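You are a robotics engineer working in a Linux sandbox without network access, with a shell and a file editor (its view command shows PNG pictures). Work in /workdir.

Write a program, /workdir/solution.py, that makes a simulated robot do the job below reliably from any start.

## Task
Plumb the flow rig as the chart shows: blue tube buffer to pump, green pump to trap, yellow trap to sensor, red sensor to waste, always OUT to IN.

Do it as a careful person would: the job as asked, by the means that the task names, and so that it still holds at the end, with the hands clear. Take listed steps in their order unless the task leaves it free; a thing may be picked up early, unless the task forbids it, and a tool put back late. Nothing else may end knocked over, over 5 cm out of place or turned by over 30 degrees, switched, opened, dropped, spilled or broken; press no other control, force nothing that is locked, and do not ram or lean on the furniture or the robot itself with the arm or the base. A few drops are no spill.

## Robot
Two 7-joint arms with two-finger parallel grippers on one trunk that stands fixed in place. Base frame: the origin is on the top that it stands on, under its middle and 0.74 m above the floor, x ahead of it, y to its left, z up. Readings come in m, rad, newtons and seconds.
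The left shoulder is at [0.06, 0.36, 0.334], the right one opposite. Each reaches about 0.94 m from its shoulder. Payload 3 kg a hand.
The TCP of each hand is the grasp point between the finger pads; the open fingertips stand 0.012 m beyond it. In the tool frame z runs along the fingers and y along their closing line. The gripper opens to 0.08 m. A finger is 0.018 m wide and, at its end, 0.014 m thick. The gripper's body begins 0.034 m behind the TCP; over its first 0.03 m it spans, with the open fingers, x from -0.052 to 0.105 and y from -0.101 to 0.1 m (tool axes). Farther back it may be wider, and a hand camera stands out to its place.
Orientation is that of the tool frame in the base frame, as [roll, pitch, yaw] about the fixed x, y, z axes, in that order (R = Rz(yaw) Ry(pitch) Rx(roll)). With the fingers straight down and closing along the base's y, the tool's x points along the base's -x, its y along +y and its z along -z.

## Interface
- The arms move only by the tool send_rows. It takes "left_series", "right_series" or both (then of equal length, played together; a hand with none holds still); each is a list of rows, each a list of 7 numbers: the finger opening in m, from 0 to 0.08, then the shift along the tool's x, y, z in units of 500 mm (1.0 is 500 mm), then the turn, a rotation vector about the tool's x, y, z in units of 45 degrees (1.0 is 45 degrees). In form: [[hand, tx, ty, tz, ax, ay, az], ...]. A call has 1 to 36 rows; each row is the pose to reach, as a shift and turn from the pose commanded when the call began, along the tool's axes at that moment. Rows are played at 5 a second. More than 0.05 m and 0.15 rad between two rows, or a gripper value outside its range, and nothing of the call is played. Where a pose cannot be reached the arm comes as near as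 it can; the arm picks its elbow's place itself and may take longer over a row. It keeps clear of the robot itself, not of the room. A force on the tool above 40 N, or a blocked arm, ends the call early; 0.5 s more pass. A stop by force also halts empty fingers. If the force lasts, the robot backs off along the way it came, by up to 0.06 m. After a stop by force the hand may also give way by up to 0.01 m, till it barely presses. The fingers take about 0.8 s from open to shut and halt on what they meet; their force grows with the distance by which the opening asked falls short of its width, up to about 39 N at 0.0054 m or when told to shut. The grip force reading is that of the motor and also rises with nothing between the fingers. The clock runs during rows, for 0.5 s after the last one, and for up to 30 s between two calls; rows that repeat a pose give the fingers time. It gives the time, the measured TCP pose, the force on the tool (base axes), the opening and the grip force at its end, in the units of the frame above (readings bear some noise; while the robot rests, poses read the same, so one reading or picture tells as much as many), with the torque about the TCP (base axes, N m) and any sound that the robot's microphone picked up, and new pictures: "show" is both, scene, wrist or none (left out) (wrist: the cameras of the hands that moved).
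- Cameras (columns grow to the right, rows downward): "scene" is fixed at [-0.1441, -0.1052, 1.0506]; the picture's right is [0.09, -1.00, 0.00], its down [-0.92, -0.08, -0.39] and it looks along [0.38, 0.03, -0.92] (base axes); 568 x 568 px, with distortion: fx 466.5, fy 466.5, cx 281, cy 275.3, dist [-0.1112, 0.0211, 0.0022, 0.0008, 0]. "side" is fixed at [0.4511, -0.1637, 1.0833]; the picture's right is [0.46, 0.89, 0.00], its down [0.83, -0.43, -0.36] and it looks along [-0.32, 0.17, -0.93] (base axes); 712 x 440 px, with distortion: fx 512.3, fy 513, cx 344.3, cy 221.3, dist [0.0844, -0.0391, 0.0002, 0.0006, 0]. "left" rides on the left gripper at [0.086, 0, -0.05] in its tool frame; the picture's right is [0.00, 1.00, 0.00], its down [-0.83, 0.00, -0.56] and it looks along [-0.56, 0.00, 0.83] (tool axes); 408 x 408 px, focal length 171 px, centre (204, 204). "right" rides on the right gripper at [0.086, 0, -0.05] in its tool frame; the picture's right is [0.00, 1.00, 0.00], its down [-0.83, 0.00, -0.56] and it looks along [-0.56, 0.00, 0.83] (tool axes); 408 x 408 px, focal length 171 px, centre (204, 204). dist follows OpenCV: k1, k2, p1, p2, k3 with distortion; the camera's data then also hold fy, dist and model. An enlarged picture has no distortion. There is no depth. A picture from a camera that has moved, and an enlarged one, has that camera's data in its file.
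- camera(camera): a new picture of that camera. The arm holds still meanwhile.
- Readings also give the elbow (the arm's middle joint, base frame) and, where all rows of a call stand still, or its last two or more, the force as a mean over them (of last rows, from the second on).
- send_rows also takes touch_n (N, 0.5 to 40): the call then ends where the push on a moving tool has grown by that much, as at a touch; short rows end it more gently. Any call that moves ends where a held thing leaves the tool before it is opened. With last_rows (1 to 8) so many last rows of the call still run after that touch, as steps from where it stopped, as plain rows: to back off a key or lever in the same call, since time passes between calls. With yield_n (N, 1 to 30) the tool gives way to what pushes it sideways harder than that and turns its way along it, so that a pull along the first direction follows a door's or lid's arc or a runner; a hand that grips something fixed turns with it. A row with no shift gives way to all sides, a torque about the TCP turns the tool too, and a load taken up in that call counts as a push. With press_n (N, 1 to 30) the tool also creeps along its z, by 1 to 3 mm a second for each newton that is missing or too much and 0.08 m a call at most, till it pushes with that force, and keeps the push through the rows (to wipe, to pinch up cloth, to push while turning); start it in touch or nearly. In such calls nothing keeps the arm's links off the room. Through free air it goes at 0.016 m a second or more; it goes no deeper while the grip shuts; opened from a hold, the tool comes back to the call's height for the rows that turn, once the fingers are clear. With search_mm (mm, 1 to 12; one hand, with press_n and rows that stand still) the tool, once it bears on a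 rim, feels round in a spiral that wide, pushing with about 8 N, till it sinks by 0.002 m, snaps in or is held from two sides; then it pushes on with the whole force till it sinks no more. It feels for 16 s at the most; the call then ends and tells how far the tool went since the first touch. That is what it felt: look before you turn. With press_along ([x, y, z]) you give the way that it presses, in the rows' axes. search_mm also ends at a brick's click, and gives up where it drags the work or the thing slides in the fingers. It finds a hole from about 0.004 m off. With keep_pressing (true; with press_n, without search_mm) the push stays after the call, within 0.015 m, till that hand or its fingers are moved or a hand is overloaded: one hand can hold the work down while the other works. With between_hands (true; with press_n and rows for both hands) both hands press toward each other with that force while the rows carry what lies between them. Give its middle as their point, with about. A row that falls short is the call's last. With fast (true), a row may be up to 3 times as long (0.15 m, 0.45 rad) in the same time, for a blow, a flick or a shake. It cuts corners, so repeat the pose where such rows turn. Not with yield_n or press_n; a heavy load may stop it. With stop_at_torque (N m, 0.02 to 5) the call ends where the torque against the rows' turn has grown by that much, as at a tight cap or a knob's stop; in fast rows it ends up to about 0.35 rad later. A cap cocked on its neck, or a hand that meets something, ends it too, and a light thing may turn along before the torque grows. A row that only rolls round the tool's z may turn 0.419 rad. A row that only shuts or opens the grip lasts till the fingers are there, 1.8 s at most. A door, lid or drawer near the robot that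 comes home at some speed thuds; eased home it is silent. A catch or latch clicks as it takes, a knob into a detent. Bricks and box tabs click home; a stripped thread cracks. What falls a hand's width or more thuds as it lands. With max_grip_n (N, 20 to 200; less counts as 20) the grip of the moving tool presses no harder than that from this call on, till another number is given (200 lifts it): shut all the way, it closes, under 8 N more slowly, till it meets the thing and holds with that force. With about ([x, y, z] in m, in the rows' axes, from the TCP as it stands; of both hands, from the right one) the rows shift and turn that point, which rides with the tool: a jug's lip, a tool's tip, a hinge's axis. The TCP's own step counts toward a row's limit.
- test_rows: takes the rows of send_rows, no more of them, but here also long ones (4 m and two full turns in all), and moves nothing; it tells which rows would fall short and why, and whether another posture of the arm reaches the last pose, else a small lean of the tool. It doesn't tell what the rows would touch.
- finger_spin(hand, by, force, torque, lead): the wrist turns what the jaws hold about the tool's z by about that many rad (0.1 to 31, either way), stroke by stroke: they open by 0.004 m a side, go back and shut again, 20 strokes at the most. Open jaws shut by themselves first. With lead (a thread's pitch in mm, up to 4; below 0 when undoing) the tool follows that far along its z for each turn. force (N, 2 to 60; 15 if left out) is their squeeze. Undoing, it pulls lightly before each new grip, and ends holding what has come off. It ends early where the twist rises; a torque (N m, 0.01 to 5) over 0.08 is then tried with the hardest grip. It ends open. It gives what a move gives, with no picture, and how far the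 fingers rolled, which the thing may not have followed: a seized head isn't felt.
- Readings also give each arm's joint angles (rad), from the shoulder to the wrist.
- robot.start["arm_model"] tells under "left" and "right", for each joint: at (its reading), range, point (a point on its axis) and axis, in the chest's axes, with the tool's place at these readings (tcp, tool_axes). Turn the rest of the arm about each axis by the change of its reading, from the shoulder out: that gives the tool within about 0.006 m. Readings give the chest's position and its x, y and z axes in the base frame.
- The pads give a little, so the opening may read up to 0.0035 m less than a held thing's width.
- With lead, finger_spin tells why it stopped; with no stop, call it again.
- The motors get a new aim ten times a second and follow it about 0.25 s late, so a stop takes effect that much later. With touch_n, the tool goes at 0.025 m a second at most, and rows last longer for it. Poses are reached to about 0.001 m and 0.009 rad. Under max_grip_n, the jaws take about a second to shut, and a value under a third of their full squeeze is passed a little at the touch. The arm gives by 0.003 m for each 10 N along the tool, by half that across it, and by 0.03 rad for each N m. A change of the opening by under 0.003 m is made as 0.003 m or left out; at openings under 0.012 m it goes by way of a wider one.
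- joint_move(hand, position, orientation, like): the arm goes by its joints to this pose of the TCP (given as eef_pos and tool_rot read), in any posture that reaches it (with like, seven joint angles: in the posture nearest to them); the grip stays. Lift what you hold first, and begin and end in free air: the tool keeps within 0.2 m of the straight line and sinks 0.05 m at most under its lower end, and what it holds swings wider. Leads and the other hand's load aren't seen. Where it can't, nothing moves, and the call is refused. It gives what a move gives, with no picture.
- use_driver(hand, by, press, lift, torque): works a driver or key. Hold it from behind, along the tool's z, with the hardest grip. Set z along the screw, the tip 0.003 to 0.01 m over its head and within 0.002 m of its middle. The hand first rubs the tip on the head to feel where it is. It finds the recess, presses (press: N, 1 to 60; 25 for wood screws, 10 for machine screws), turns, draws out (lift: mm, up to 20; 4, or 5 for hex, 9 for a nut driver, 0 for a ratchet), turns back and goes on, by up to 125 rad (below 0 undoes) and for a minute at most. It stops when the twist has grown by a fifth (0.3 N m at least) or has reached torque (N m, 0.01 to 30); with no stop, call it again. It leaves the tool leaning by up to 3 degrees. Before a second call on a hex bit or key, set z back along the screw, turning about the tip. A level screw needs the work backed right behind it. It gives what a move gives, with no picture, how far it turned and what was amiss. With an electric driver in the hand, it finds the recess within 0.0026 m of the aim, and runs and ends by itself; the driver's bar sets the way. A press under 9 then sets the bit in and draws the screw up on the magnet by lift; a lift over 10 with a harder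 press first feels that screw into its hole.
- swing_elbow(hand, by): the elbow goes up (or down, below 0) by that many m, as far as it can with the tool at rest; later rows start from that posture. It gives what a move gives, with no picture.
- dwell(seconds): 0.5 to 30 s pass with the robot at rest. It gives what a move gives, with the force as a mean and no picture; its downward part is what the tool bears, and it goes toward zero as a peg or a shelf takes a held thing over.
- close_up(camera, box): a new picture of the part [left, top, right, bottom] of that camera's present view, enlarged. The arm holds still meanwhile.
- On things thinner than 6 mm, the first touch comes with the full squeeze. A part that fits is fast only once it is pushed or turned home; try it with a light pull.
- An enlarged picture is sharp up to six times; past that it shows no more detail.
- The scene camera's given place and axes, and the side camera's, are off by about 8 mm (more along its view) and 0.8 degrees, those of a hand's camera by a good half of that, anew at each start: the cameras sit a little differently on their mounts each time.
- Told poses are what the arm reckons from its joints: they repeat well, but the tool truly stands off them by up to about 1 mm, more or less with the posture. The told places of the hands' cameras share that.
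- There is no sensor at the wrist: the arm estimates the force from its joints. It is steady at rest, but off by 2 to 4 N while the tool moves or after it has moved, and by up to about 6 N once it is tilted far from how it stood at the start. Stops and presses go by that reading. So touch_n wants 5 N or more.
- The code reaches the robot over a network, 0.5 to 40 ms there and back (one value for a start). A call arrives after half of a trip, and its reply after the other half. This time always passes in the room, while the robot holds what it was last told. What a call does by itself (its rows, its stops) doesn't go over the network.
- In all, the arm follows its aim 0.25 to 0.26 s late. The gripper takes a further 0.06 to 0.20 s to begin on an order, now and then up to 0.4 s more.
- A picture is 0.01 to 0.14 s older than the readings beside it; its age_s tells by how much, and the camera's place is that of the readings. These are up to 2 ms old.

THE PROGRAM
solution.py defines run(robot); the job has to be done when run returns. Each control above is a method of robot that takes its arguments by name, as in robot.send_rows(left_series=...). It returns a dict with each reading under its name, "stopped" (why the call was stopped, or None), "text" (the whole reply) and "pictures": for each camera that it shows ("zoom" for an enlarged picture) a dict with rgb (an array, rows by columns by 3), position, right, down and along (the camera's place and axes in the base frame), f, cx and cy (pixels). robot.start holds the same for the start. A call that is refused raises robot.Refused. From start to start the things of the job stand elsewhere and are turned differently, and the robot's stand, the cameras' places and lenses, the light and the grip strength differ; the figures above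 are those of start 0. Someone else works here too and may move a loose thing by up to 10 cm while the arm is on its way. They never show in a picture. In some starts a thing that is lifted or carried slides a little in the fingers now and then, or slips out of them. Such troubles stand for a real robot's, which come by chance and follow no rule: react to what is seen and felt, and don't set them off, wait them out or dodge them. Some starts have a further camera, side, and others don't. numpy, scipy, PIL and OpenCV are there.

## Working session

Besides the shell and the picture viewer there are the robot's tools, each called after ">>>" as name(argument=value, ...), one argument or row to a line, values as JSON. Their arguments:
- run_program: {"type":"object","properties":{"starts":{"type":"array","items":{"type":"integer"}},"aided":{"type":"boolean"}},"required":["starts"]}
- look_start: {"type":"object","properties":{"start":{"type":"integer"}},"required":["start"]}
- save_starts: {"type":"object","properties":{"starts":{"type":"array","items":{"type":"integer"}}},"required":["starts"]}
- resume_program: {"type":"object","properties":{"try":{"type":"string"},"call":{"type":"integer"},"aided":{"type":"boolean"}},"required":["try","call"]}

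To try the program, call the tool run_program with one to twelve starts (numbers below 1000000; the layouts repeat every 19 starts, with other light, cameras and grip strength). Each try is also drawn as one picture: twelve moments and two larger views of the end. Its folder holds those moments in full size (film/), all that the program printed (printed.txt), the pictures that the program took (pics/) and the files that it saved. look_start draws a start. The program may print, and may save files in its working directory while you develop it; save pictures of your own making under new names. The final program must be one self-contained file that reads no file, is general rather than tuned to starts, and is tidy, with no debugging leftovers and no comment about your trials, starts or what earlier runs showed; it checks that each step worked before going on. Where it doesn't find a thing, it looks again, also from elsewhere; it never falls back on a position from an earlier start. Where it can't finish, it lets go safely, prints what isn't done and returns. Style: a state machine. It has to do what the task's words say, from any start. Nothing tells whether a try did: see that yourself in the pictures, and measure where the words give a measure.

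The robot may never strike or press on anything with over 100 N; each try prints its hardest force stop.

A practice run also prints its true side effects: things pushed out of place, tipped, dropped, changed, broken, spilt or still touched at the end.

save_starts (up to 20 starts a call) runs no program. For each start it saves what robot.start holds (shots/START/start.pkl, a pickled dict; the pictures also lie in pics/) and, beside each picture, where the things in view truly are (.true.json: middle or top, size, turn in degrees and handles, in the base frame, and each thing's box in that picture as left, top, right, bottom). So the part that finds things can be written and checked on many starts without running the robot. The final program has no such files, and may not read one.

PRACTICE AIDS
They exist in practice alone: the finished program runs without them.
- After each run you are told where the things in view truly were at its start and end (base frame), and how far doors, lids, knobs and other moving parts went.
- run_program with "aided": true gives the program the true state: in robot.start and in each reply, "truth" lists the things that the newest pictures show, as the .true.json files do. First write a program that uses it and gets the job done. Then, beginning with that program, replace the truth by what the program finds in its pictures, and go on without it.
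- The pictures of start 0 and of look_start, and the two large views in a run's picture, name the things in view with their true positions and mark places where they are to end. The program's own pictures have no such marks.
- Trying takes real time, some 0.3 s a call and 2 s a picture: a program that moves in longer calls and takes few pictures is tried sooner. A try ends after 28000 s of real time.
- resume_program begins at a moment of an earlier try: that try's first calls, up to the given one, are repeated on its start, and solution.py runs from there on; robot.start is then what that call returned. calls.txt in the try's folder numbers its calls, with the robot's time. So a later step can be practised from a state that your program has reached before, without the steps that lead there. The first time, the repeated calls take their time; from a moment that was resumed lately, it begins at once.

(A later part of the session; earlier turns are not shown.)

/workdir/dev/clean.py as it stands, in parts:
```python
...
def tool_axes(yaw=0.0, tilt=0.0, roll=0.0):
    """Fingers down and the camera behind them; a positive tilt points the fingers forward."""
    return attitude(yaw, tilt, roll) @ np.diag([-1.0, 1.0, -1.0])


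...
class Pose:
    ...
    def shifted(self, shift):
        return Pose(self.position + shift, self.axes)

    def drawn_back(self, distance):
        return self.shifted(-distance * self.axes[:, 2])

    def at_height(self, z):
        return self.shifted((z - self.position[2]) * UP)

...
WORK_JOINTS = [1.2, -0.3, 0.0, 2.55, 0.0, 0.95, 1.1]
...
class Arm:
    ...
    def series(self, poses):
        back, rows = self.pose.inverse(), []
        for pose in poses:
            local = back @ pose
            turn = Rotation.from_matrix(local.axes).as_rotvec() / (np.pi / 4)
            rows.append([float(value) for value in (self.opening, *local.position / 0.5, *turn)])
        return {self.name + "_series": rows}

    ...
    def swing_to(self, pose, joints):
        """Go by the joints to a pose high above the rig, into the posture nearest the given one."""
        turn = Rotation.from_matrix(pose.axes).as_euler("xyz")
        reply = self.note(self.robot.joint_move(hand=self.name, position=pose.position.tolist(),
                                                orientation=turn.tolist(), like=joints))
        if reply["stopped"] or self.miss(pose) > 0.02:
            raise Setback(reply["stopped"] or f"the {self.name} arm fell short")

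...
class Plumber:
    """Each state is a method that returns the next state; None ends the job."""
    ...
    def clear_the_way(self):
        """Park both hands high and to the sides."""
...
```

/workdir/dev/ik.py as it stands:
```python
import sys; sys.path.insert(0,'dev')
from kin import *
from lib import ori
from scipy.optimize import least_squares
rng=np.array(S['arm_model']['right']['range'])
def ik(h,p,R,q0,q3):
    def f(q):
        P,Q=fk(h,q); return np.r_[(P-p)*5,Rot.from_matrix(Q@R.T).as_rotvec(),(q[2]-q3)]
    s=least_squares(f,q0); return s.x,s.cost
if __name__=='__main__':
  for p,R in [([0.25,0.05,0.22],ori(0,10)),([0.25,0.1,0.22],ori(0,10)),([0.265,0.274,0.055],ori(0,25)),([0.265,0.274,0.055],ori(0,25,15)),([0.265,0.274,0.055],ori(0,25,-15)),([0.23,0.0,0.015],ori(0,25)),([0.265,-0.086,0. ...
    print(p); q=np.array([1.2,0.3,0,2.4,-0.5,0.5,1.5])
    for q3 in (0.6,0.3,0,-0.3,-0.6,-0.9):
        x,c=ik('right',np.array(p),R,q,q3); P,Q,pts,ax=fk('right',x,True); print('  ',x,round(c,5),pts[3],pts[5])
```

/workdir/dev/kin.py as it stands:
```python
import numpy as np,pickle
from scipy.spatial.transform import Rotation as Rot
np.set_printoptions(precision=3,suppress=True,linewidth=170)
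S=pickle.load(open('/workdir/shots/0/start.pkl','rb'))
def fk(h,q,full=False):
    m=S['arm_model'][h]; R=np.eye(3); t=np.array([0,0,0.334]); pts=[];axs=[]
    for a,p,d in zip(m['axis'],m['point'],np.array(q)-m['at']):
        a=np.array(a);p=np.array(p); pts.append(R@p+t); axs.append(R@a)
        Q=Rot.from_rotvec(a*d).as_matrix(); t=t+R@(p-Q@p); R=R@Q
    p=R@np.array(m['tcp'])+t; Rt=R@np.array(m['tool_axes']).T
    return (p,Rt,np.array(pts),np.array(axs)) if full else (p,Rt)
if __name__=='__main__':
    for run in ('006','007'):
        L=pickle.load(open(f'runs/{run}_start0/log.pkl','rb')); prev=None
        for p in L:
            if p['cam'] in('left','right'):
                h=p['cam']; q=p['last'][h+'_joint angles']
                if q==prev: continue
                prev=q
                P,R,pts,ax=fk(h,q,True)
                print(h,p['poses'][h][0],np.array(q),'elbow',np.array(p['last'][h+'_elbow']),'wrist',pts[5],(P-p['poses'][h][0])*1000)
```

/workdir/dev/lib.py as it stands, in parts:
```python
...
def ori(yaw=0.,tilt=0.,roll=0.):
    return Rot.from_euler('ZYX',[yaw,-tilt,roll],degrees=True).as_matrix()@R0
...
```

View /workdir/v/a.png

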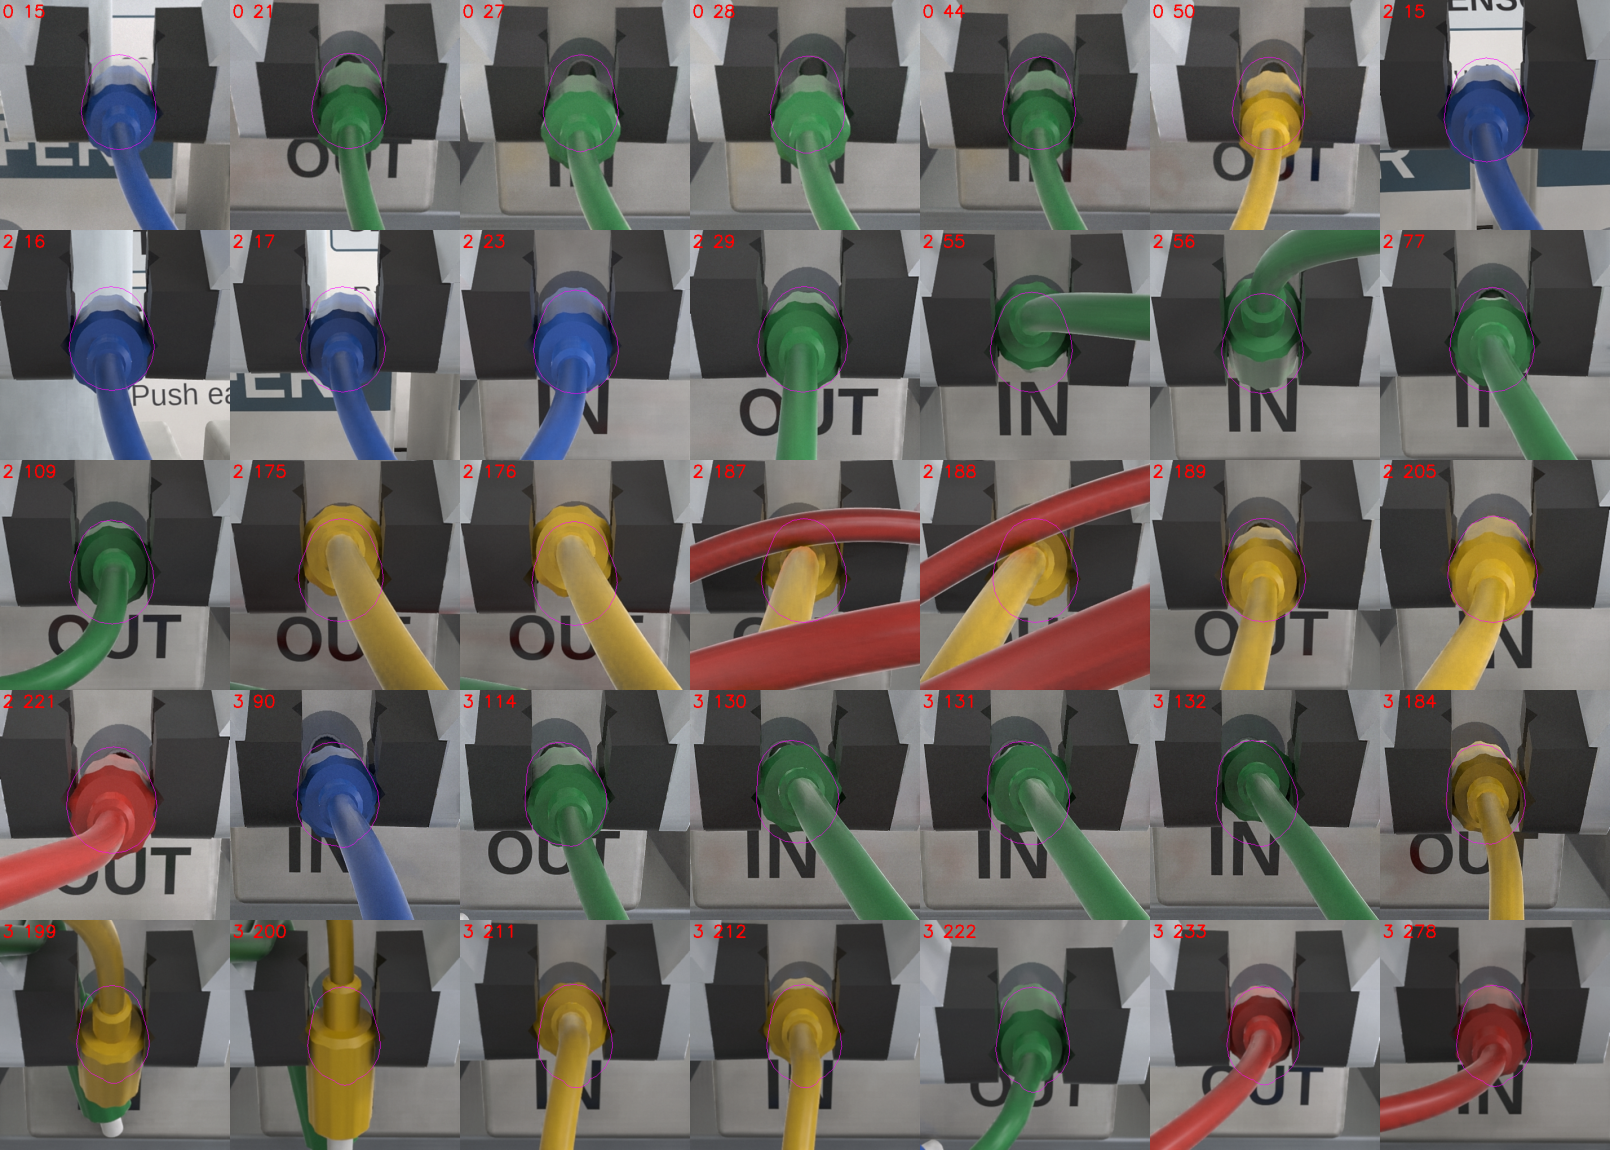

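```bash
cd /workdir; python3 - <<'E'
import sys; sys.path.insert(0,'dev')
from ik import *
for p in ([0.45,0.24,0.55],[0.46,0.27,0.55]):
  for q3 in (-0.4,-0.6,-0.8,-1.0):
    x,c=ik('left',np.array(p),ori(),np.array([0.9,-0.3,q3,1.9,0,1.5,0.3]),q3); P,Q,pts,ax=fk('left',x,True); print(p,x,round(c,5),pts[3],pts[5])
E
cat > dev/e10.py <<'E'
def run(robot):
    import pickle
    pl=Plumber(robot); L,R=pl.arms; out={}
    pl.clear_the_way()
    for a in pl.arms:
        a.park_pose=Pose(np.array([0.46,0.27*a.side,0.55]),tool_axes())
        a.swing_to(a.park_pose,[0.95,-0.4,-0.75,1.9,-0.3,1.85,0.3])
        print(a.readings[a.name+'_joint angles'],a.readings[a.name+'_elbow'])
    robot.camera(camera='scene')
    R.swing_to(R.ready_pose,WORK_JOINTS)
    def t(*ps):
        return robot.test_rows(**R.series(ps))['text']
    for tilt in (14,20,26):
        for y in (-0.17,-0.138,-0.086,-0.026,0.138,0.188,0.224,0.274):
            for roll in (0,10,-10):
                g=Pose(np.array([0.238,y,0.055]),tool_axes(0,tilt,roll))
                out['plug',tilt,y,roll]=t(Pose(np.array([0.225,0.05,0.075]),tool_axes(0,tilt)),g.at_height(0.075),g,g.shifted([0.025,0,0]))
    for tilt in (-25,0,14,20,26):
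        for yaw in (-60,-30,0,30,60):
            for x in (0.10,0.14,0.17,0.20,0.23):
                for y in (-0.2,-0.14,-0.08,-0.02,0.05,0.12,0.19,0.25):
                    if (tilt>0 and x==0.10) or (tilt<0 and x>0.18): continue
                    g=Pose(np.array([x,y,0.0155]),tool_axes(yaw,tilt))
                    out['pick',tilt,yaw,x,y]=t(Pose(np.array([0.22,0.0,0.16]),tool_axes(0,-6)),g.drawn_back(0.05),g)
    pickle.dump(out,open('log.pkl','wb'))
    R.swing_to(R.park_pose,[0.95,-0.4,-0.75,1.9,-0.3,1.85,0.3])
E
cat dev/clean.py dev/e10.py > solution.py
```

```text
[0.45, 0.24, 0.55] [ 0.853 -0.489 -0.4    1.954 -0.184  1.642  0.482] 0.0 [0.031 0.442 0.649] [0.372 0.281 0.757]
[0.45, 0.24, 0.55] [ 1.169 -0.575 -0.6    1.945 -0.314  1.682  0.612] 0.0 [0.058 0.484 0.636] [0.378 0.291 0.757]
[0.45, 0.24, 0.55] [ 1.679 -0.855 -0.8    1.909 -0.599  1.853  0.897] 0.0 [0.14  0.553 0.585] [0.395 0.309 0.757]
[0.45, 0.24, 0.55] [ 1.829 -0.877 -0.881  1.818 -0.627  1.946  0.936] 0.01155 [0.175 0.546 0.576] [0.424 0.304 0.759]
[0.46, 0.27, 0.55] [ 0.773 -0.482 -0.4    1.949 -0.182  1.64   0.402] 0.0 [0.026 0.438 0.649] [0.379 0.304 0.757]
[0.46, 0.27, 0.55] [ 1.087 -0.567 -0.6    1.94  -0.31   1.679  0.529] 0.0 [0.049 0.481 0.637] [0.384 0.314 0.757]
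[0.46, 0.27, 0.55] [ 1.576 -0.83  -0.8    1.908 -0.581  1.836  0.799] 0.0 [0.12  0.554 0.59 ] [0.399 0.333 0.757]
[0.46, 0.27, 0.55] [ 1.752 -0.872 -0.885  1.815 -0.627  1.943  0.855] 0.01093 [0.16  0.554 0.577] [0.428 0.332 0.759]
```

```bash
cd /workdir; python3 - <<'E'
import sys; sys.path.insert(0,'dev')
from ik import *
for p in ([0.52,0.22,0.55],[0.52,0.25,0.5],[0.52,0.24,0.46]):
  for q3 in (-0.4,-0.55,-0.7):
    x,c=ik('left',np.array(p),ori(),np.array([0.9,-0.3,q3,1.9,0,1.5,0.3]),q3); P,Q,pts,ax=fk('left',x,True); print(p,x,round(c,5),pts[3],pts[5])
E
```

```text
[0.52, 0.22, 0.55] [ 0.768 -0.24  -0.4    1.751 -0.093  1.612  0.374] 0.0 [0.081 0.384 0.659] [0.438 0.252 0.757]
[0.52, 0.22, 0.55] [ 0.952 -0.264 -0.55   1.75  -0.137  1.617  0.411] 0.0 [0.087 0.397 0.657] [0.439 0.255 0.757]
[0.52, 0.22, 0.55] [ 1.148 -0.303 -0.7    1.748 -0.194  1.627  0.459] 0.0 [0.094 0.413 0.654] [0.441 0.259 0.757]
[0.52, 0.25, 0.5] [ 0.708 -0.298 -0.4    1.933 -0.115  1.484  0.334] 0.0 [0.066 0.398 0.658] [0.437 0.279 0.707]
[0.52, 0.25, 0.5] [ 0.893 -0.327 -0.55   1.932 -0.169  1.492  0.38 ] 0.0 [0.072 0.414 0.656] [0.438 0.283 0.707]
[0.52, 0.25, 0.5] [ 1.089 -0.375 -0.7    1.928 -0.239  1.507  0.44 ] 0.0 [0.081 0.435 0.651] [0.44  0.287 0.707]
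[0.52, 0.24, 0.46] [ 0.716 -0.298 -0.4    2.036 -0.117  1.382  0.354] 0.0 [0.066 0.398 0.658] [0.437 0.27  0.667]
[0.52, 0.24, 0.46] [ 0.895 -0.326 -0.55   2.035 -0.171  1.39   0.399] 0.0 [0.072 0.414 0.656] [0.439 0.274 0.667]
[0.52, 0.24, 0.46] [ 1.082 -0.372 -0.7    2.031 -0.24   1.405  0.457] 0.0 [0.081 0.434 0.651] [0.441 0.279 0.667]
```

```bash
cd /workdir; ls; ls dev src runs | head -100; cat src/a_model.py src/b_see.py
```

```text
__pycache__
dev
pics
runs
shots
solution.py
src
start0
v
dev:
ba.py
ba0.pkl
build.sh
chk.py
clean.py
e1.py
e10.py
e2.py
e3.py
e4.py
e5.py
e6.py
e7.py
e8.py
e9.py
geo.py
ik.py
kin.py
ld.py
lib.py
mont.py
sh.py
t1.py
t2.py
t_see.py
vw.py
wrap.py

runs:
002_start0
003_start0
004_start0
005_start0
006_start0
007_start0
009_start0
010_start0
011_start0
012_start10
012_start11
012_start14
012_start15
012_start2
012_start3
012_start6
012_start9
013_start0
013_start2
013_start3
013_start6

src:
a_model.py
b_see.py
c_plan.py
d_move.py
e_job.py
"""Plumb the flow rig: plug both ends of four coloured tubes into their ports, OUT before IN.

The program is a state machine (class Plumber). Each hand's camera is first calibrated on the
rig's ports. Then each connector is looked for, measured from three sides, gripped by its collar
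(after being laid out afresh if it lies badly), carried to its port and pressed in until it snaps.
Lengths are in metres and angles in degrees, in the base frame unless a comment says otherwise.
"""
import itertools
from dataclasses import dataclass, field

import cv2
import numpy as np
from scipy.optimize import least_squares, linear_sum_assignment
from scipy.spatial.transform import Rotation

# The job: the colour of each tube, the module whose OUT it leaves and the one whose IN it enters.
JOB = (("blue", "BUFFER", "PUMP"), ("green", "PUMP", "TRAP"),
       ("yellow", "TRAP", "SENSOR"), ("red", "SENSOR", "WASTE"))

# The build of the rig. Its frame: x into the panel, y along it to the left, z up from the table.
MODULES = ("BUFFER", "TRAP", "PUMP", "SENSOR", "WASTE")
MODULE_PITCH, MODULE_WIDTH, MODULE_DEPTH, MODULE_HEIGHT = 0.112, 0.096, 0.095, 0.085
MODULE_TOPS = {"BUFFER": (0.031, 0.182), "TRAP": (0.017, 0.135), "PUMP": (0.033, 0.114),
               "SENSOR": (0.033, 0.100), "WASTE": (0.031, 0.182)}  # radius and height
PORT_OFFSETS = {"IN": 0.026, "OUT": -0.026}  # a module's only port is in its middle
PORT_HEIGHT, PORT_HOLE, PORT_RING = 0.047, 0.0034, 0.0082
BAND_HEIGHT = 0.0745

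# A connector along its axis, from its middle: (rear, front, radius) of each part.
COLLAR, RELIEF, NOSE = (-0.013, 0.011, 0.0065), (-0.021, -0.013, 0.0035), (0.011, 0.021, 0.003)
TUBE_RADIUS = 0.0023

# Paints after white balance: hue, its tolerance, and the saturations of "none" and "all".
PAINTS = {"blue": (226, 14, 0.20, 0.48), "green": (132, 30, 0.12, 0.32),
          "yellow": (46, 18, 0.30, 0.58), "red": (0, 20, 0.26, 0.54)}

UP = np.array([0.0, 0.0, 1.0])


def unit(vector):
    return vector / np.linalg.norm(vector, axis=-1, keepdims=True)


def wrap(angle):
    return (angle + 180.0) % 360.0 - 180.0


def grid(*ranges):
    """All combinations of the values in the ranges, along a new last axis."""
    return np.stack(np.meshgrid(*ranges, indexing="ij"), axis=-1)


def attitude(yaw=0.0, pitch=0.0, roll=0.0):
    """The axes (as columns) of a thing that points along +x, turned left, nose up and rolled."""
    return Rotation.from_euler("ZYX", [yaw, -pitch, roll], degrees=True).as_matrix()


def tool_axes(yaw=0.0, tilt=0.0, roll=0.0):
    """Fingers down and the camera behind them; a positive tilt points the fingers forward."""
    return attitude(yaw, tilt, roll) @ np.diag([-1.0, 1.0, -1.0])


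def heading_of(direction):
    return np.degrees(np.arctan2(direction[1], direction[0]))


def pitch_of(direction):
    return np.degrees(np.arcsin(np.clip(direction[2], -1.0, 1.0)))


@dataclass(frozen=True)
class Port:
    """A port of the rig and the colour that belongs in it."""
    colour: str
    module: str
    kind: str

    def __str__(self):
        return f"{self.colour} tube in {self.module} {self.kind}"


PORTS = [Port(colour, module, kind) for colour, source, sink in JOB
         for module, kind in ((source, "OUT"), (sink, "IN"))]


@dataclass
class Pose:
    position: np.ndarray
    axes: np.ndarray

    def __matmul__(self, other):
        return Pose(self.place(other.position), self.axes @ other.axes)

    def place(self, points):
        return self.position + np.asarray(points) @ self.axes.T

    def inverse(self):
        return Pose(-self.position @ self.axes, self.axes.T)

    def shifted(self, shift):
        return Pose(self.position + shift, self.axes)

    def drawn_back(self, distance):
        return self.shifted(-distance * self.axes[:, 2])

    def at_height(self, z):
        return self.shifted((z - self.position[2]) * UP)

    def towards(self, goal, step, turn=0.12):
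        """Poses on the straight way to the goal, at most step (m) and turn (rad) apart."""
        shift = goal.position - self.position
        twist = Rotation.from_matrix(self.axes.T @ goal.axes).as_rotvec()
        count = int(max(np.linalg.norm(shift) / step, np.linalg.norm(twist) / turn)) + 1
        return [Pose(self.position + part * shift,
                     self.axes @ Rotation.from_rotvec(part * twist).as_matrix())
                for part in np.arange(1, count + 1) / count]


@dataclass
class Connector:
    centre: np.ndarray
    axis: np.ndarray  # from the tube to the nose
    quality: float = 1.0

    def at(self, along):
        return self.centre + np.multiply.outer(along, self.axis)


class Rig:
    """Where the rig stands: the middle of its panel's foot, and its turn."""

    def __init__(self, x, y, z, yaw):
        self.pose = np.array([x, y, z, yaw])
        self.origin, self.yaw, self.axes = self.pose[:3], yaw, attitude(yaw)
        self.inward = self.axes[:, 0]

    def to_base(self, points):
        return self.origin + np.asarray(points) @ self.axes.T

    def to_rig(self, points):
        return (np.asarray(points) - self.origin) @ self.axes

    @staticmethod
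    def module_y(module):
        return MODULE_PITCH * ((len(MODULES) - 1) / 2 - MODULES.index(module))

    @classmethod
    def port_y(cls, port):
        paired = sum(other.module == port.module for other in PORTS) > 1
        return cls.module_y(port.module) + paired * PORT_OFFSETS[port.kind]

    def mouth(self, port):
        return self.to_base([0.0, self.port_y(port), PORT_HEIGHT])

    def seat(self, port):
        """A connector that is home in this port."""
        return Connector(self.mouth(port) - COLLAR[1] * self.inward, self.inward)

    def clearance(self, points, plugged):
        """The least distance of the points from the rig and from the plugged connectors."""
        half = self.module_y(MODULES[0]) + MODULE_PITCH / 2
        blocks = [(MODULE_DEPTH / 2, 0.0, MODULE_DEPTH / 2, half, MODULE_HEIGHT)]
        blocks += [(0.045, self.module_y(module), radius, radius, height)
                   for module, (radius, height) in MODULE_TOPS.items()]
        reach = (COLLAR[1] - RELIEF[0]) / 2
        blocks += [(-reach, self.port_y(port), reach, COLLAR[2], PORT_HEIGHT + COLLAR[2])
                   for port in plugged]
        blocks, local = np.array(blocks), self.to_rig(points)[:, None]
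        beside = np.maximum(np.abs(local[..., :2] - blocks[:, :2]) - blocks[:, 2:4], 0.0)
        above = np.maximum(local[..., 2] - blocks[:, 4], 0.0)
        return float(np.sqrt(((beside ** 2).sum(-1) + above ** 2).min()))


# ---------------------------------------------------------------------------------------------
# Seeing
# ---------------------------------------------------------------------------------------------

class View:
    """A picture of a hand's camera, with that camera's place corrected for its mount."""

    def __init__(self, picture, tool, mount, white):
        self.rgb = np.asarray(picture["rgb"], np.float32) / (255.0 * np.float32(white))
        self.grey = self.rgb.mean(axis=2)
        self.hsv = cv2.cvtColor(cv2.GaussianBlur(self.rgb, (0, 0), 0.7) + 0.01, cv2.COLOR_RGB2HSV)
        self.paints = {colour: self.paint(*spec) for colour, spec in PAINTS.items()}
        self.focal = picture["f"]
        self.middle = np.array([picture["cx"], picture["cy"]]) - 0.5
        self.tool = tool
        self.told_origin = np.array(picture["position"])
        self.told_axes = np.array([picture["right"], picture["down"], picture["along"]])
        self.remount(mount)

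    def remount(self, mount):
        """mount: the camera's shift and turn (rad) from its told place, in the tool's axes."""
        self.origin = self.told_origin + self.tool @ mount[:3]
        self.axes = self.told_axes @ Rotation.from_rotvec(self.tool @ mount[3:]).as_matrix().T

    def paint(self, hue, tolerance, none, full):
        near = np.clip((tolerance - np.abs(wrap(self.hsv[..., 0] - hue))) / 5.0 + 0.5, 0, 1)
        return near * np.clip((self.hsv[..., 1] - none) / (full - none), 0, 1)

    def other_paints(self, colour):
        return np.max([paint for name, paint in self.paints.items() if name != colour], axis=0)

    def project(self, points):
        local = (points - self.origin) @ self.axes.T
        return self.middle + self.focal * local[..., :2] / np.maximum(local[..., 2:], 1e-3)

    def rays(self, pixels):
        flat = (pixels - self.middle) / self.focal
        return np.concatenate([flat, np.ones_like(flat[..., :1])], axis=-1) @ self.axes

    def pixel_size(self, points):
        return (points - self.origin) @ self.axes[2] / self.focal

    def shows(self, point, margin=0):
        pixel = self.project(point)
        return bool(np.all(pixel > margin) and np.all(pixel < len(self.grey) - 1 - margin))

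    def sample(self, image, points, outside=0.0):
        """The image's values where a two-dimensional array of points appears."""
        where = np.clip(self.project(points), -1e4, 1e4).astype(np.float32)
        return cv2.remap(image, where, None, cv2.INTER_LINEAR, borderValue=outside)


def white_of(picture):
    """The colour cast of a camera, from a picture that shows mostly grey and white things."""
    rgb = cv2.blur(np.asarray(picture["rgb"], np.float32), (5, 5)).reshape(-1, 3)
    rgb = rgb[(rgb.min(axis=1) > 30) & (rgb.max(axis=1) < 245)]
    return np.median(rgb / rgb.mean(axis=1, keepdims=True), axis=0) if len(rgb) else np.ones(3)


def find_rig(view):
    """The rig's rough place, by the light and dark pattern of its front; None if it isn't seen."""
    grey = cv2.GaussianBlur(view.grey, (0, 0), 1.0)
    middles = np.array([Rig.module_y(module) for module in MODULES])
    across = (middles[:, None] + MODULE_WIDTH * np.array([-0.42, 0.0, 0.42])).ravel()
    ends = (middles[0] + MODULE_WIDTH / 2 + 0.012) * np.array([1, -1])
    groups = [(1.0, grid([0.0], across, [0.058])), (1.0, grid([0.007], across, [MODULE_HEIGHT])),
              (1.0, grid([0.0], middles, [0.02, 0.035])), (0.4, grid([0.0], across, [BAND_HEIGHT])),
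              (0.3, grid([0.0], middles[1:] + MODULE_PITCH / 2, [0.04, 0.06, 0.08])),
              (0.5, grid([0.0], [Rig.port_y(port) for port in PORTS], [PORT_HEIGHT])),
              (0.6, grid([0.0], ends, [0.04, 0.06, 0.08])), (0.6, grid([-0.01], middles, [0.0]))]
    points = np.concatenate([group.reshape(-1, 3) for _, group in groups])
    light = np.concatenate([np.full(group.size // 3, value) for value, group in groups])
    light = unit(light - light.mean())
    places = grid(np.arange(0.18, 0.42, 0.003), np.arange(-0.18, 0.18, 0.004), [0.0])
    places = places.reshape(-1, 1, 3)
    best, found = 0.6, None
    for yaw in np.arange(-20.0, 20.1, 1.0):
        seen = view.sample(grey, places + points @ attitude(yaw).T, float(grey.mean()))
        seen -= seen.mean(axis=1, keepdims=True)
        score = seen @ light / (np.linalg.norm(seen, axis=1) + 0.02)
        if score.max() > best:
            best, found = score.max(), Rig(*places[score.argmax(), 0], yaw)
    return found


def match_ports(view, rig, slack):
    """The pixels of the empty ports that the view shows within slack of their expected places."""
    step, half = 0.0004, 27
    radius = step * np.linalg.norm(grid(*[np.arange(-half, half + 1)] * 2), axis=-1)
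    model = np.select([radius < PORT_HOLE, radius < PORT_RING], [0.2, 0.6], 1.0)
    model = cv2.GaussianBlur(model.astype(np.float32), (0, 0), 1.2)
    reach = int(slack / step)
    span = step * np.arange(-half - reach, half + reach + 1)
    patch = grid([0.0], span, span)[0] @ rig.axes.T
    scores = {port: cv2.matchTemplate(view.sample(view.grey, rig.mouth(port) + patch), model,
                                      cv2.TM_CCOEFF_NORMED)
              for port in PORTS if view.shows(rig.mouth(port))}
    matches = {}
    for port, score in scores.items():
        i, j = np.unravel_index(score.argmax(), score.shape)
        if score[i, j] < 0.85 or min(i, j) < 1 or max(i, j) >= 2 * reach:
            continue
        fine = [0.5 * (a - c) / min(a - 2 * b + c, -1e-9)
                for a, b, c in (score[i - 1:i + 2, j], score[i, j - 1:j + 2])]
        shift = step * (np.array([i, j]) + fine - reach)
        matches[port] = view.project(rig.mouth(port) + rig.axes[:, 1:] @ shift)
    return matches


def calibrate(views, rig):
    """The camera's mount and the rig's place that best explain the ports in all the views.

    Returns None if too few ports are seen or if they don't agree."""
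    state = np.r_[np.zeros(6), rig.pose]
    spread = np.array([0.005] * 3 + [0.008] * 3 + [0.05, 0.05, 0.001, 10.0])
    expected = state.copy()

    def errors(guess):
        placed, parts = Rig(*guess[6:]), [0.2 * (guess - expected) / spread]
        for view, found in zip(views, matches):
            view.remount(guess[:6])
            for port, pixel in found.items():
                mouth = placed.mouth(port)
                parts.append((view.project(mouth) - pixel) * view.pixel_size(mouth) * 1000)
        return np.concatenate(parts)

    for slack in (0.024, 0.008, 0.003):
        matches = [match_ports(view, Rig(*state[6:]), slack) for view in views]
        if sum(len(found) >= 2 for found in matches) < 3:
            return None
        state = least_squares(errors, state, loss="soft_l1", f_scale=0.3, x_scale=spread).x
        miss = np.abs(errors(state)[len(state):])
    return (state[:6], Rig(*state[6:])) if np.median(miss) < 0.5 else None


def outline_distance(view, connector, pixels):
    """How far the pixels lie outside the outline of the connector's coloured parts."""
    side = unit(np.cross(connector.axis, UP + [1e-3, 0.0, 0.0]))
    turn = np.linspace(0, 2 * np.pi, 20, endpoint=False)[:, None]
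    ring = np.cos(turn) * side + np.sin(turn) * np.cross(connector.axis, side)
    distances = []
    for rear, front, radius in (COLLAR, RELIEF, (RELIEF[0] - 0.008, RELIEF[0], TUBE_RADIUS)):
        rims = view.project(connector.at([rear, front])[:, None] + radius * ring).reshape(-1, 2)
        hull = rims[cv2.convexHull(rims.astype(np.float32), returnPoints=False)[:, 0]]
        edges = np.roll(hull, -1, axis=0) - hull + 1e-9
        normals = unit(edges[:, ::-1] * [1, -1])
        distances.append((pixels @ normals.T - (hull * normals).sum(axis=1)).max(axis=1))
    return np.min(distances, axis=0)


def fit_connector(views, colour, guess, spread, rounds=2):
    """Move a guessed connector till its outline covers its colour in all the views.

    spread: how far it may be off along its axis, sideways, upward, in heading and in pitch."""
    frame = attitude(heading_of(guess.axis), pitch_of(guess.axis))
    spread, state = np.array(spread, float), np.zeros(5)
    views = [view for view in views if view.shows(guess.centre, 5)]

    def moved(change):
        change = change * spread
        return Connector(guess.centre + frame @ change[:3], frame @ attitude(*change[3:])[:, 0])

    def cover(connector, view, pixels):
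        millimetres = outline_distance(view, connector, pixels) * view.pixel_size(guess.centre)
        return 0.5 - 0.5 * np.tanh(millimetres / 0.0006)

    def errors(change):
        connector = moved(change)
        return np.concatenate([change] + [(cover(connector, view, pixels) - seen) * weight
                                          for view, pixels, seen, weight in patches])

    if not views:
        return Connector(guess.centre, guess.axis, 0.0)
    for _ in range(rounds):
        patches, connector = [], moved(state)
        for view in views:
            size = view.pixel_size(guess.centre)
            pixels = view.project(connector.centre) + grid(
                *[np.arange(-0.026, 0.026, 0.0006) / size] * 2).reshape(-1, 2)
            keep = (outline_distance(view, connector, pixels) * size < 0.004) & np.all(
                (pixels > 0) & (pixels < len(view.grey) - 1), axis=1)
            where = pixels[None, keep].astype(np.float32)
            seen, other = (cv2.remap(image, where, None, cv2.INTER_LINEAR)[0]
                           for image in (view.paints[colour], view.other_paints(colour)))
            patches.append((view, pixels[keep], seen, 1.0 - other))
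        state = least_squares(errors, state, loss="soft_l1", f_scale=0.5, max_nfev=15).x
    connector, overlaps = moved(state), []
    for view, pixels, seen, weight in patches:
        model = cover(connector, view, pixels)
        overlaps.append((np.minimum(model, seen) * weight).sum()
                        / max((np.maximum(model, seen) * weight).sum(), 1.0))
    connector.quality = float(np.mean(overlaps))
    return connector


def connector_stencil(heading, step):
    """Weights that favour a connector with that heading on a map of one colour."""
    span = step * np.arange(-int(0.028 / step), int(0.028 / step) + 1)
    along, side, _ = np.moveaxis(grid(span, span, [0.0])[:, :, 0] @ attitude(heading), -1, 0)
    side = np.abs(side)
    beside = (along > COLLAR[0] + 0.001) & (along < COLLAR[1] - 0.001)
    behind = (along > RELIEF[0] - 0.005) & (along < COLLAR[0] - 0.002)
    ahead = (along > COLLAR[1] + 0.002) & (along < COLLAR[1] + 0.007)
    parts = ((0.5, beside & (side < 0.003)), (0.4, beside & (side > 0.003) & (side < 0.0058)),
             (0.1, behind & (side < 0.002)), (-0.4, beside & (side > 0.0085) & (side < 0.011)),
             (-0.3, behind & (side > 0.0055) & (side < 0.009)), (-0.3, ahead & (side < 0.004)))
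    return sum(weight * part / part.sum() for weight, part in parts).astype(np.float32)


def spot_connectors(views, colour, rig, y_range, heights, least):
    """Rough places of the connectors of one colour in front of the rig, the likeliest first."""
    step = 0.0012
    xs, ys = np.arange(-rig.origin[0] - 0.02, 0.0, step), np.arange(*y_range, step)
    headings = np.arange(0.0, 360.0, 15.0)
    stencils = [connector_stencil(heading, step) for heading in headings]
    others = [view.other_paints(colour) for view in views]
    best = np.zeros((len(xs), len(ys)), np.float32)
    best_height, best_heading = best.copy(), best.copy()
    for height in heights:
        points = rig.to_base(grid(xs, ys, [height])[:, :, 0])
        own = np.array([view.sample(view.paints[colour], points) for view in views])
        hidden = np.array([view.sample(other, points, 1.0) for view, other in zip(views, others)])
        solid = np.minimum((own + 0.8 * hidden).min(axis=0), own.max(axis=0) + 0.4 * hidden.min(0))
        if not solid.any():
            continue
        for heading, stencil in zip(headings, stencils):
            score = cv2.filter2D(solid, -1, stencil, borderType=cv2.BORDER_CONSTANT) - height
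            better = score > best
            best[better], best_height[better], best_heading[better] = score[better], height, heading
    found = []
    while best.max() > least and len(found) < 5:
        i, j = np.unravel_index(best.argmax(), best.shape)
        found.append(Connector(rig.to_base([xs[i], ys[j], best_height[i, j]]),
                               attitude(rig.yaw + best_heading[i, j])[:, 0], float(best[i, j])))
        way = attitude(best_heading[i, j])[1::-1, 0] / step
        ends = [tuple(int(value) for value in [j, i] + along * way) for along in (-0.02, 0.006)]
        cv2.line(best, *ends, 0.0, int(0.018 / step))
    return found


def measure_connectors(views, colour, rig, near):
    """The connectors of one colour near a place, measured in several views."""
    y = rig.to_rig(near)[1]
    heights = (0.0065, 0.011, 0.017, 0.024, 0.032, 0.040, PORT_HEIGHT)
    found = []
    for rough in spot_connectors(views, colour, rig, (y - 0.12, y + 0.12), heights, 0.5):
        fits = [fit_connector(views, colour, Connector(rough.centre, sign * rough.axis),
                              (0.005, 0.005, 0.005, 15, 15)) for sign in (1, -1)]
        fit = max(fits, key=lambda fit: fit.quality)
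        if fit.centre[2] < COLLAR[2] + 0.0015:
            fit.centre[2], fit.axis = COLLAR[2], unit(fit.axis * [1, 1, 0])
        found.append(fit)
    kept = []
    for fit in sorted(found, key=lambda fit: -fit.quality):
        if fit.quality > 0.65 and all(np.linalg.norm(fit.centre - k.centre) > 0.011 for k in kept):
            kept.append(fit)
    return kept[:2]


def tube_points(views, colour, rig):
    """Points (x, y, z, radius) on the middle line of a tube, as the first view shows it."""
    ridges, gaps = [], []
    for view in views:
        depth = cv2.distanceTransform((view.paints[colour] > 0.5).astype(np.uint8), cv2.DIST_L2, 5)
        ridge = (depth > 1.5) & (depth > cv2.dilate(depth, np.ones((5, 5))) - 0.8)
        gap = cv2.distanceTransform((~ridge).astype(np.uint8), cv2.DIST_L2, 5)
        ridges.append((ridge, depth))
        gaps.append(np.where(view.other_paints(colour) > 0.5, np.minimum(gap, 2.5), gap))
    first, (ridge, depth) = views[0], ridges[0]
    rows, columns = np.nonzero(ridge)
    rays = first.rays(np.stack([columns, rows], axis=1).astype(float))
    down = rays[:, 2] < -0.2
    rays, widths = rays[down][:20000], depth[rows, columns][down][:20000]
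    if not len(rays):
        return np.zeros((0, 4))
    heights = np.arange(TUBE_RADIUS, 0.08, 0.001)
    points = first.origin + rays[:, None] * ((heights - first.origin[2]) / rays[:, 2:])[..., None]
    miss = sum(np.minimum(view.sample(gap, points, 3.5), 8.0)
               for view, gap in zip(views[1:], gaps[1:])) / max(len(views) - 1, 1)
    level = (miss + 25.0 * heights).argmin(axis=1)
    index = np.arange(len(level))
    points, miss = points[index, level], miss[index, level]
    radii = np.clip(widths * first.pixel_size(points), TUBE_RADIUS, COLLAR[2])
    cloud = np.c_[points, radii][(miss < 4.0) & (rig.to_rig(points)[:, 0] < 0.0)]
    _, cell = np.unique(np.round(cloud[:, :2] / 0.002), axis=0, return_inverse=True)
    cell = cell.ravel()
    return np.array([np.median(cloud[cell == k], axis=0) for k in np.unique(cell)]).reshape(-1, 4)


def trace_tube(connector, cloud, length=0.13, step=0.006):
    """Follow a tube back from its connector: a list of (distance, point, way to the connector)."""
    point, way, trace = connector.at(RELIEF[0]), -connector.axis, []
    for distance in np.arange(-RELIEF[0] + step, length, step):
        ahead = point + step * way
        near = cloud[np.linalg.norm((cloud[:, :3] - ahead) * [1, 1, 0.4], axis=1) < 0.0045, :3]
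        if len(near):
            way = unit(way + unit(np.median(near, axis=0) - point))
            point = point + step * way
            trace.append((distance, point, -way))
        elif distance - (trace[-1][0] if trace else -RELIEF[0]) > 3.5 * step:
            break
        else:
            point = ahead
    return trace
```

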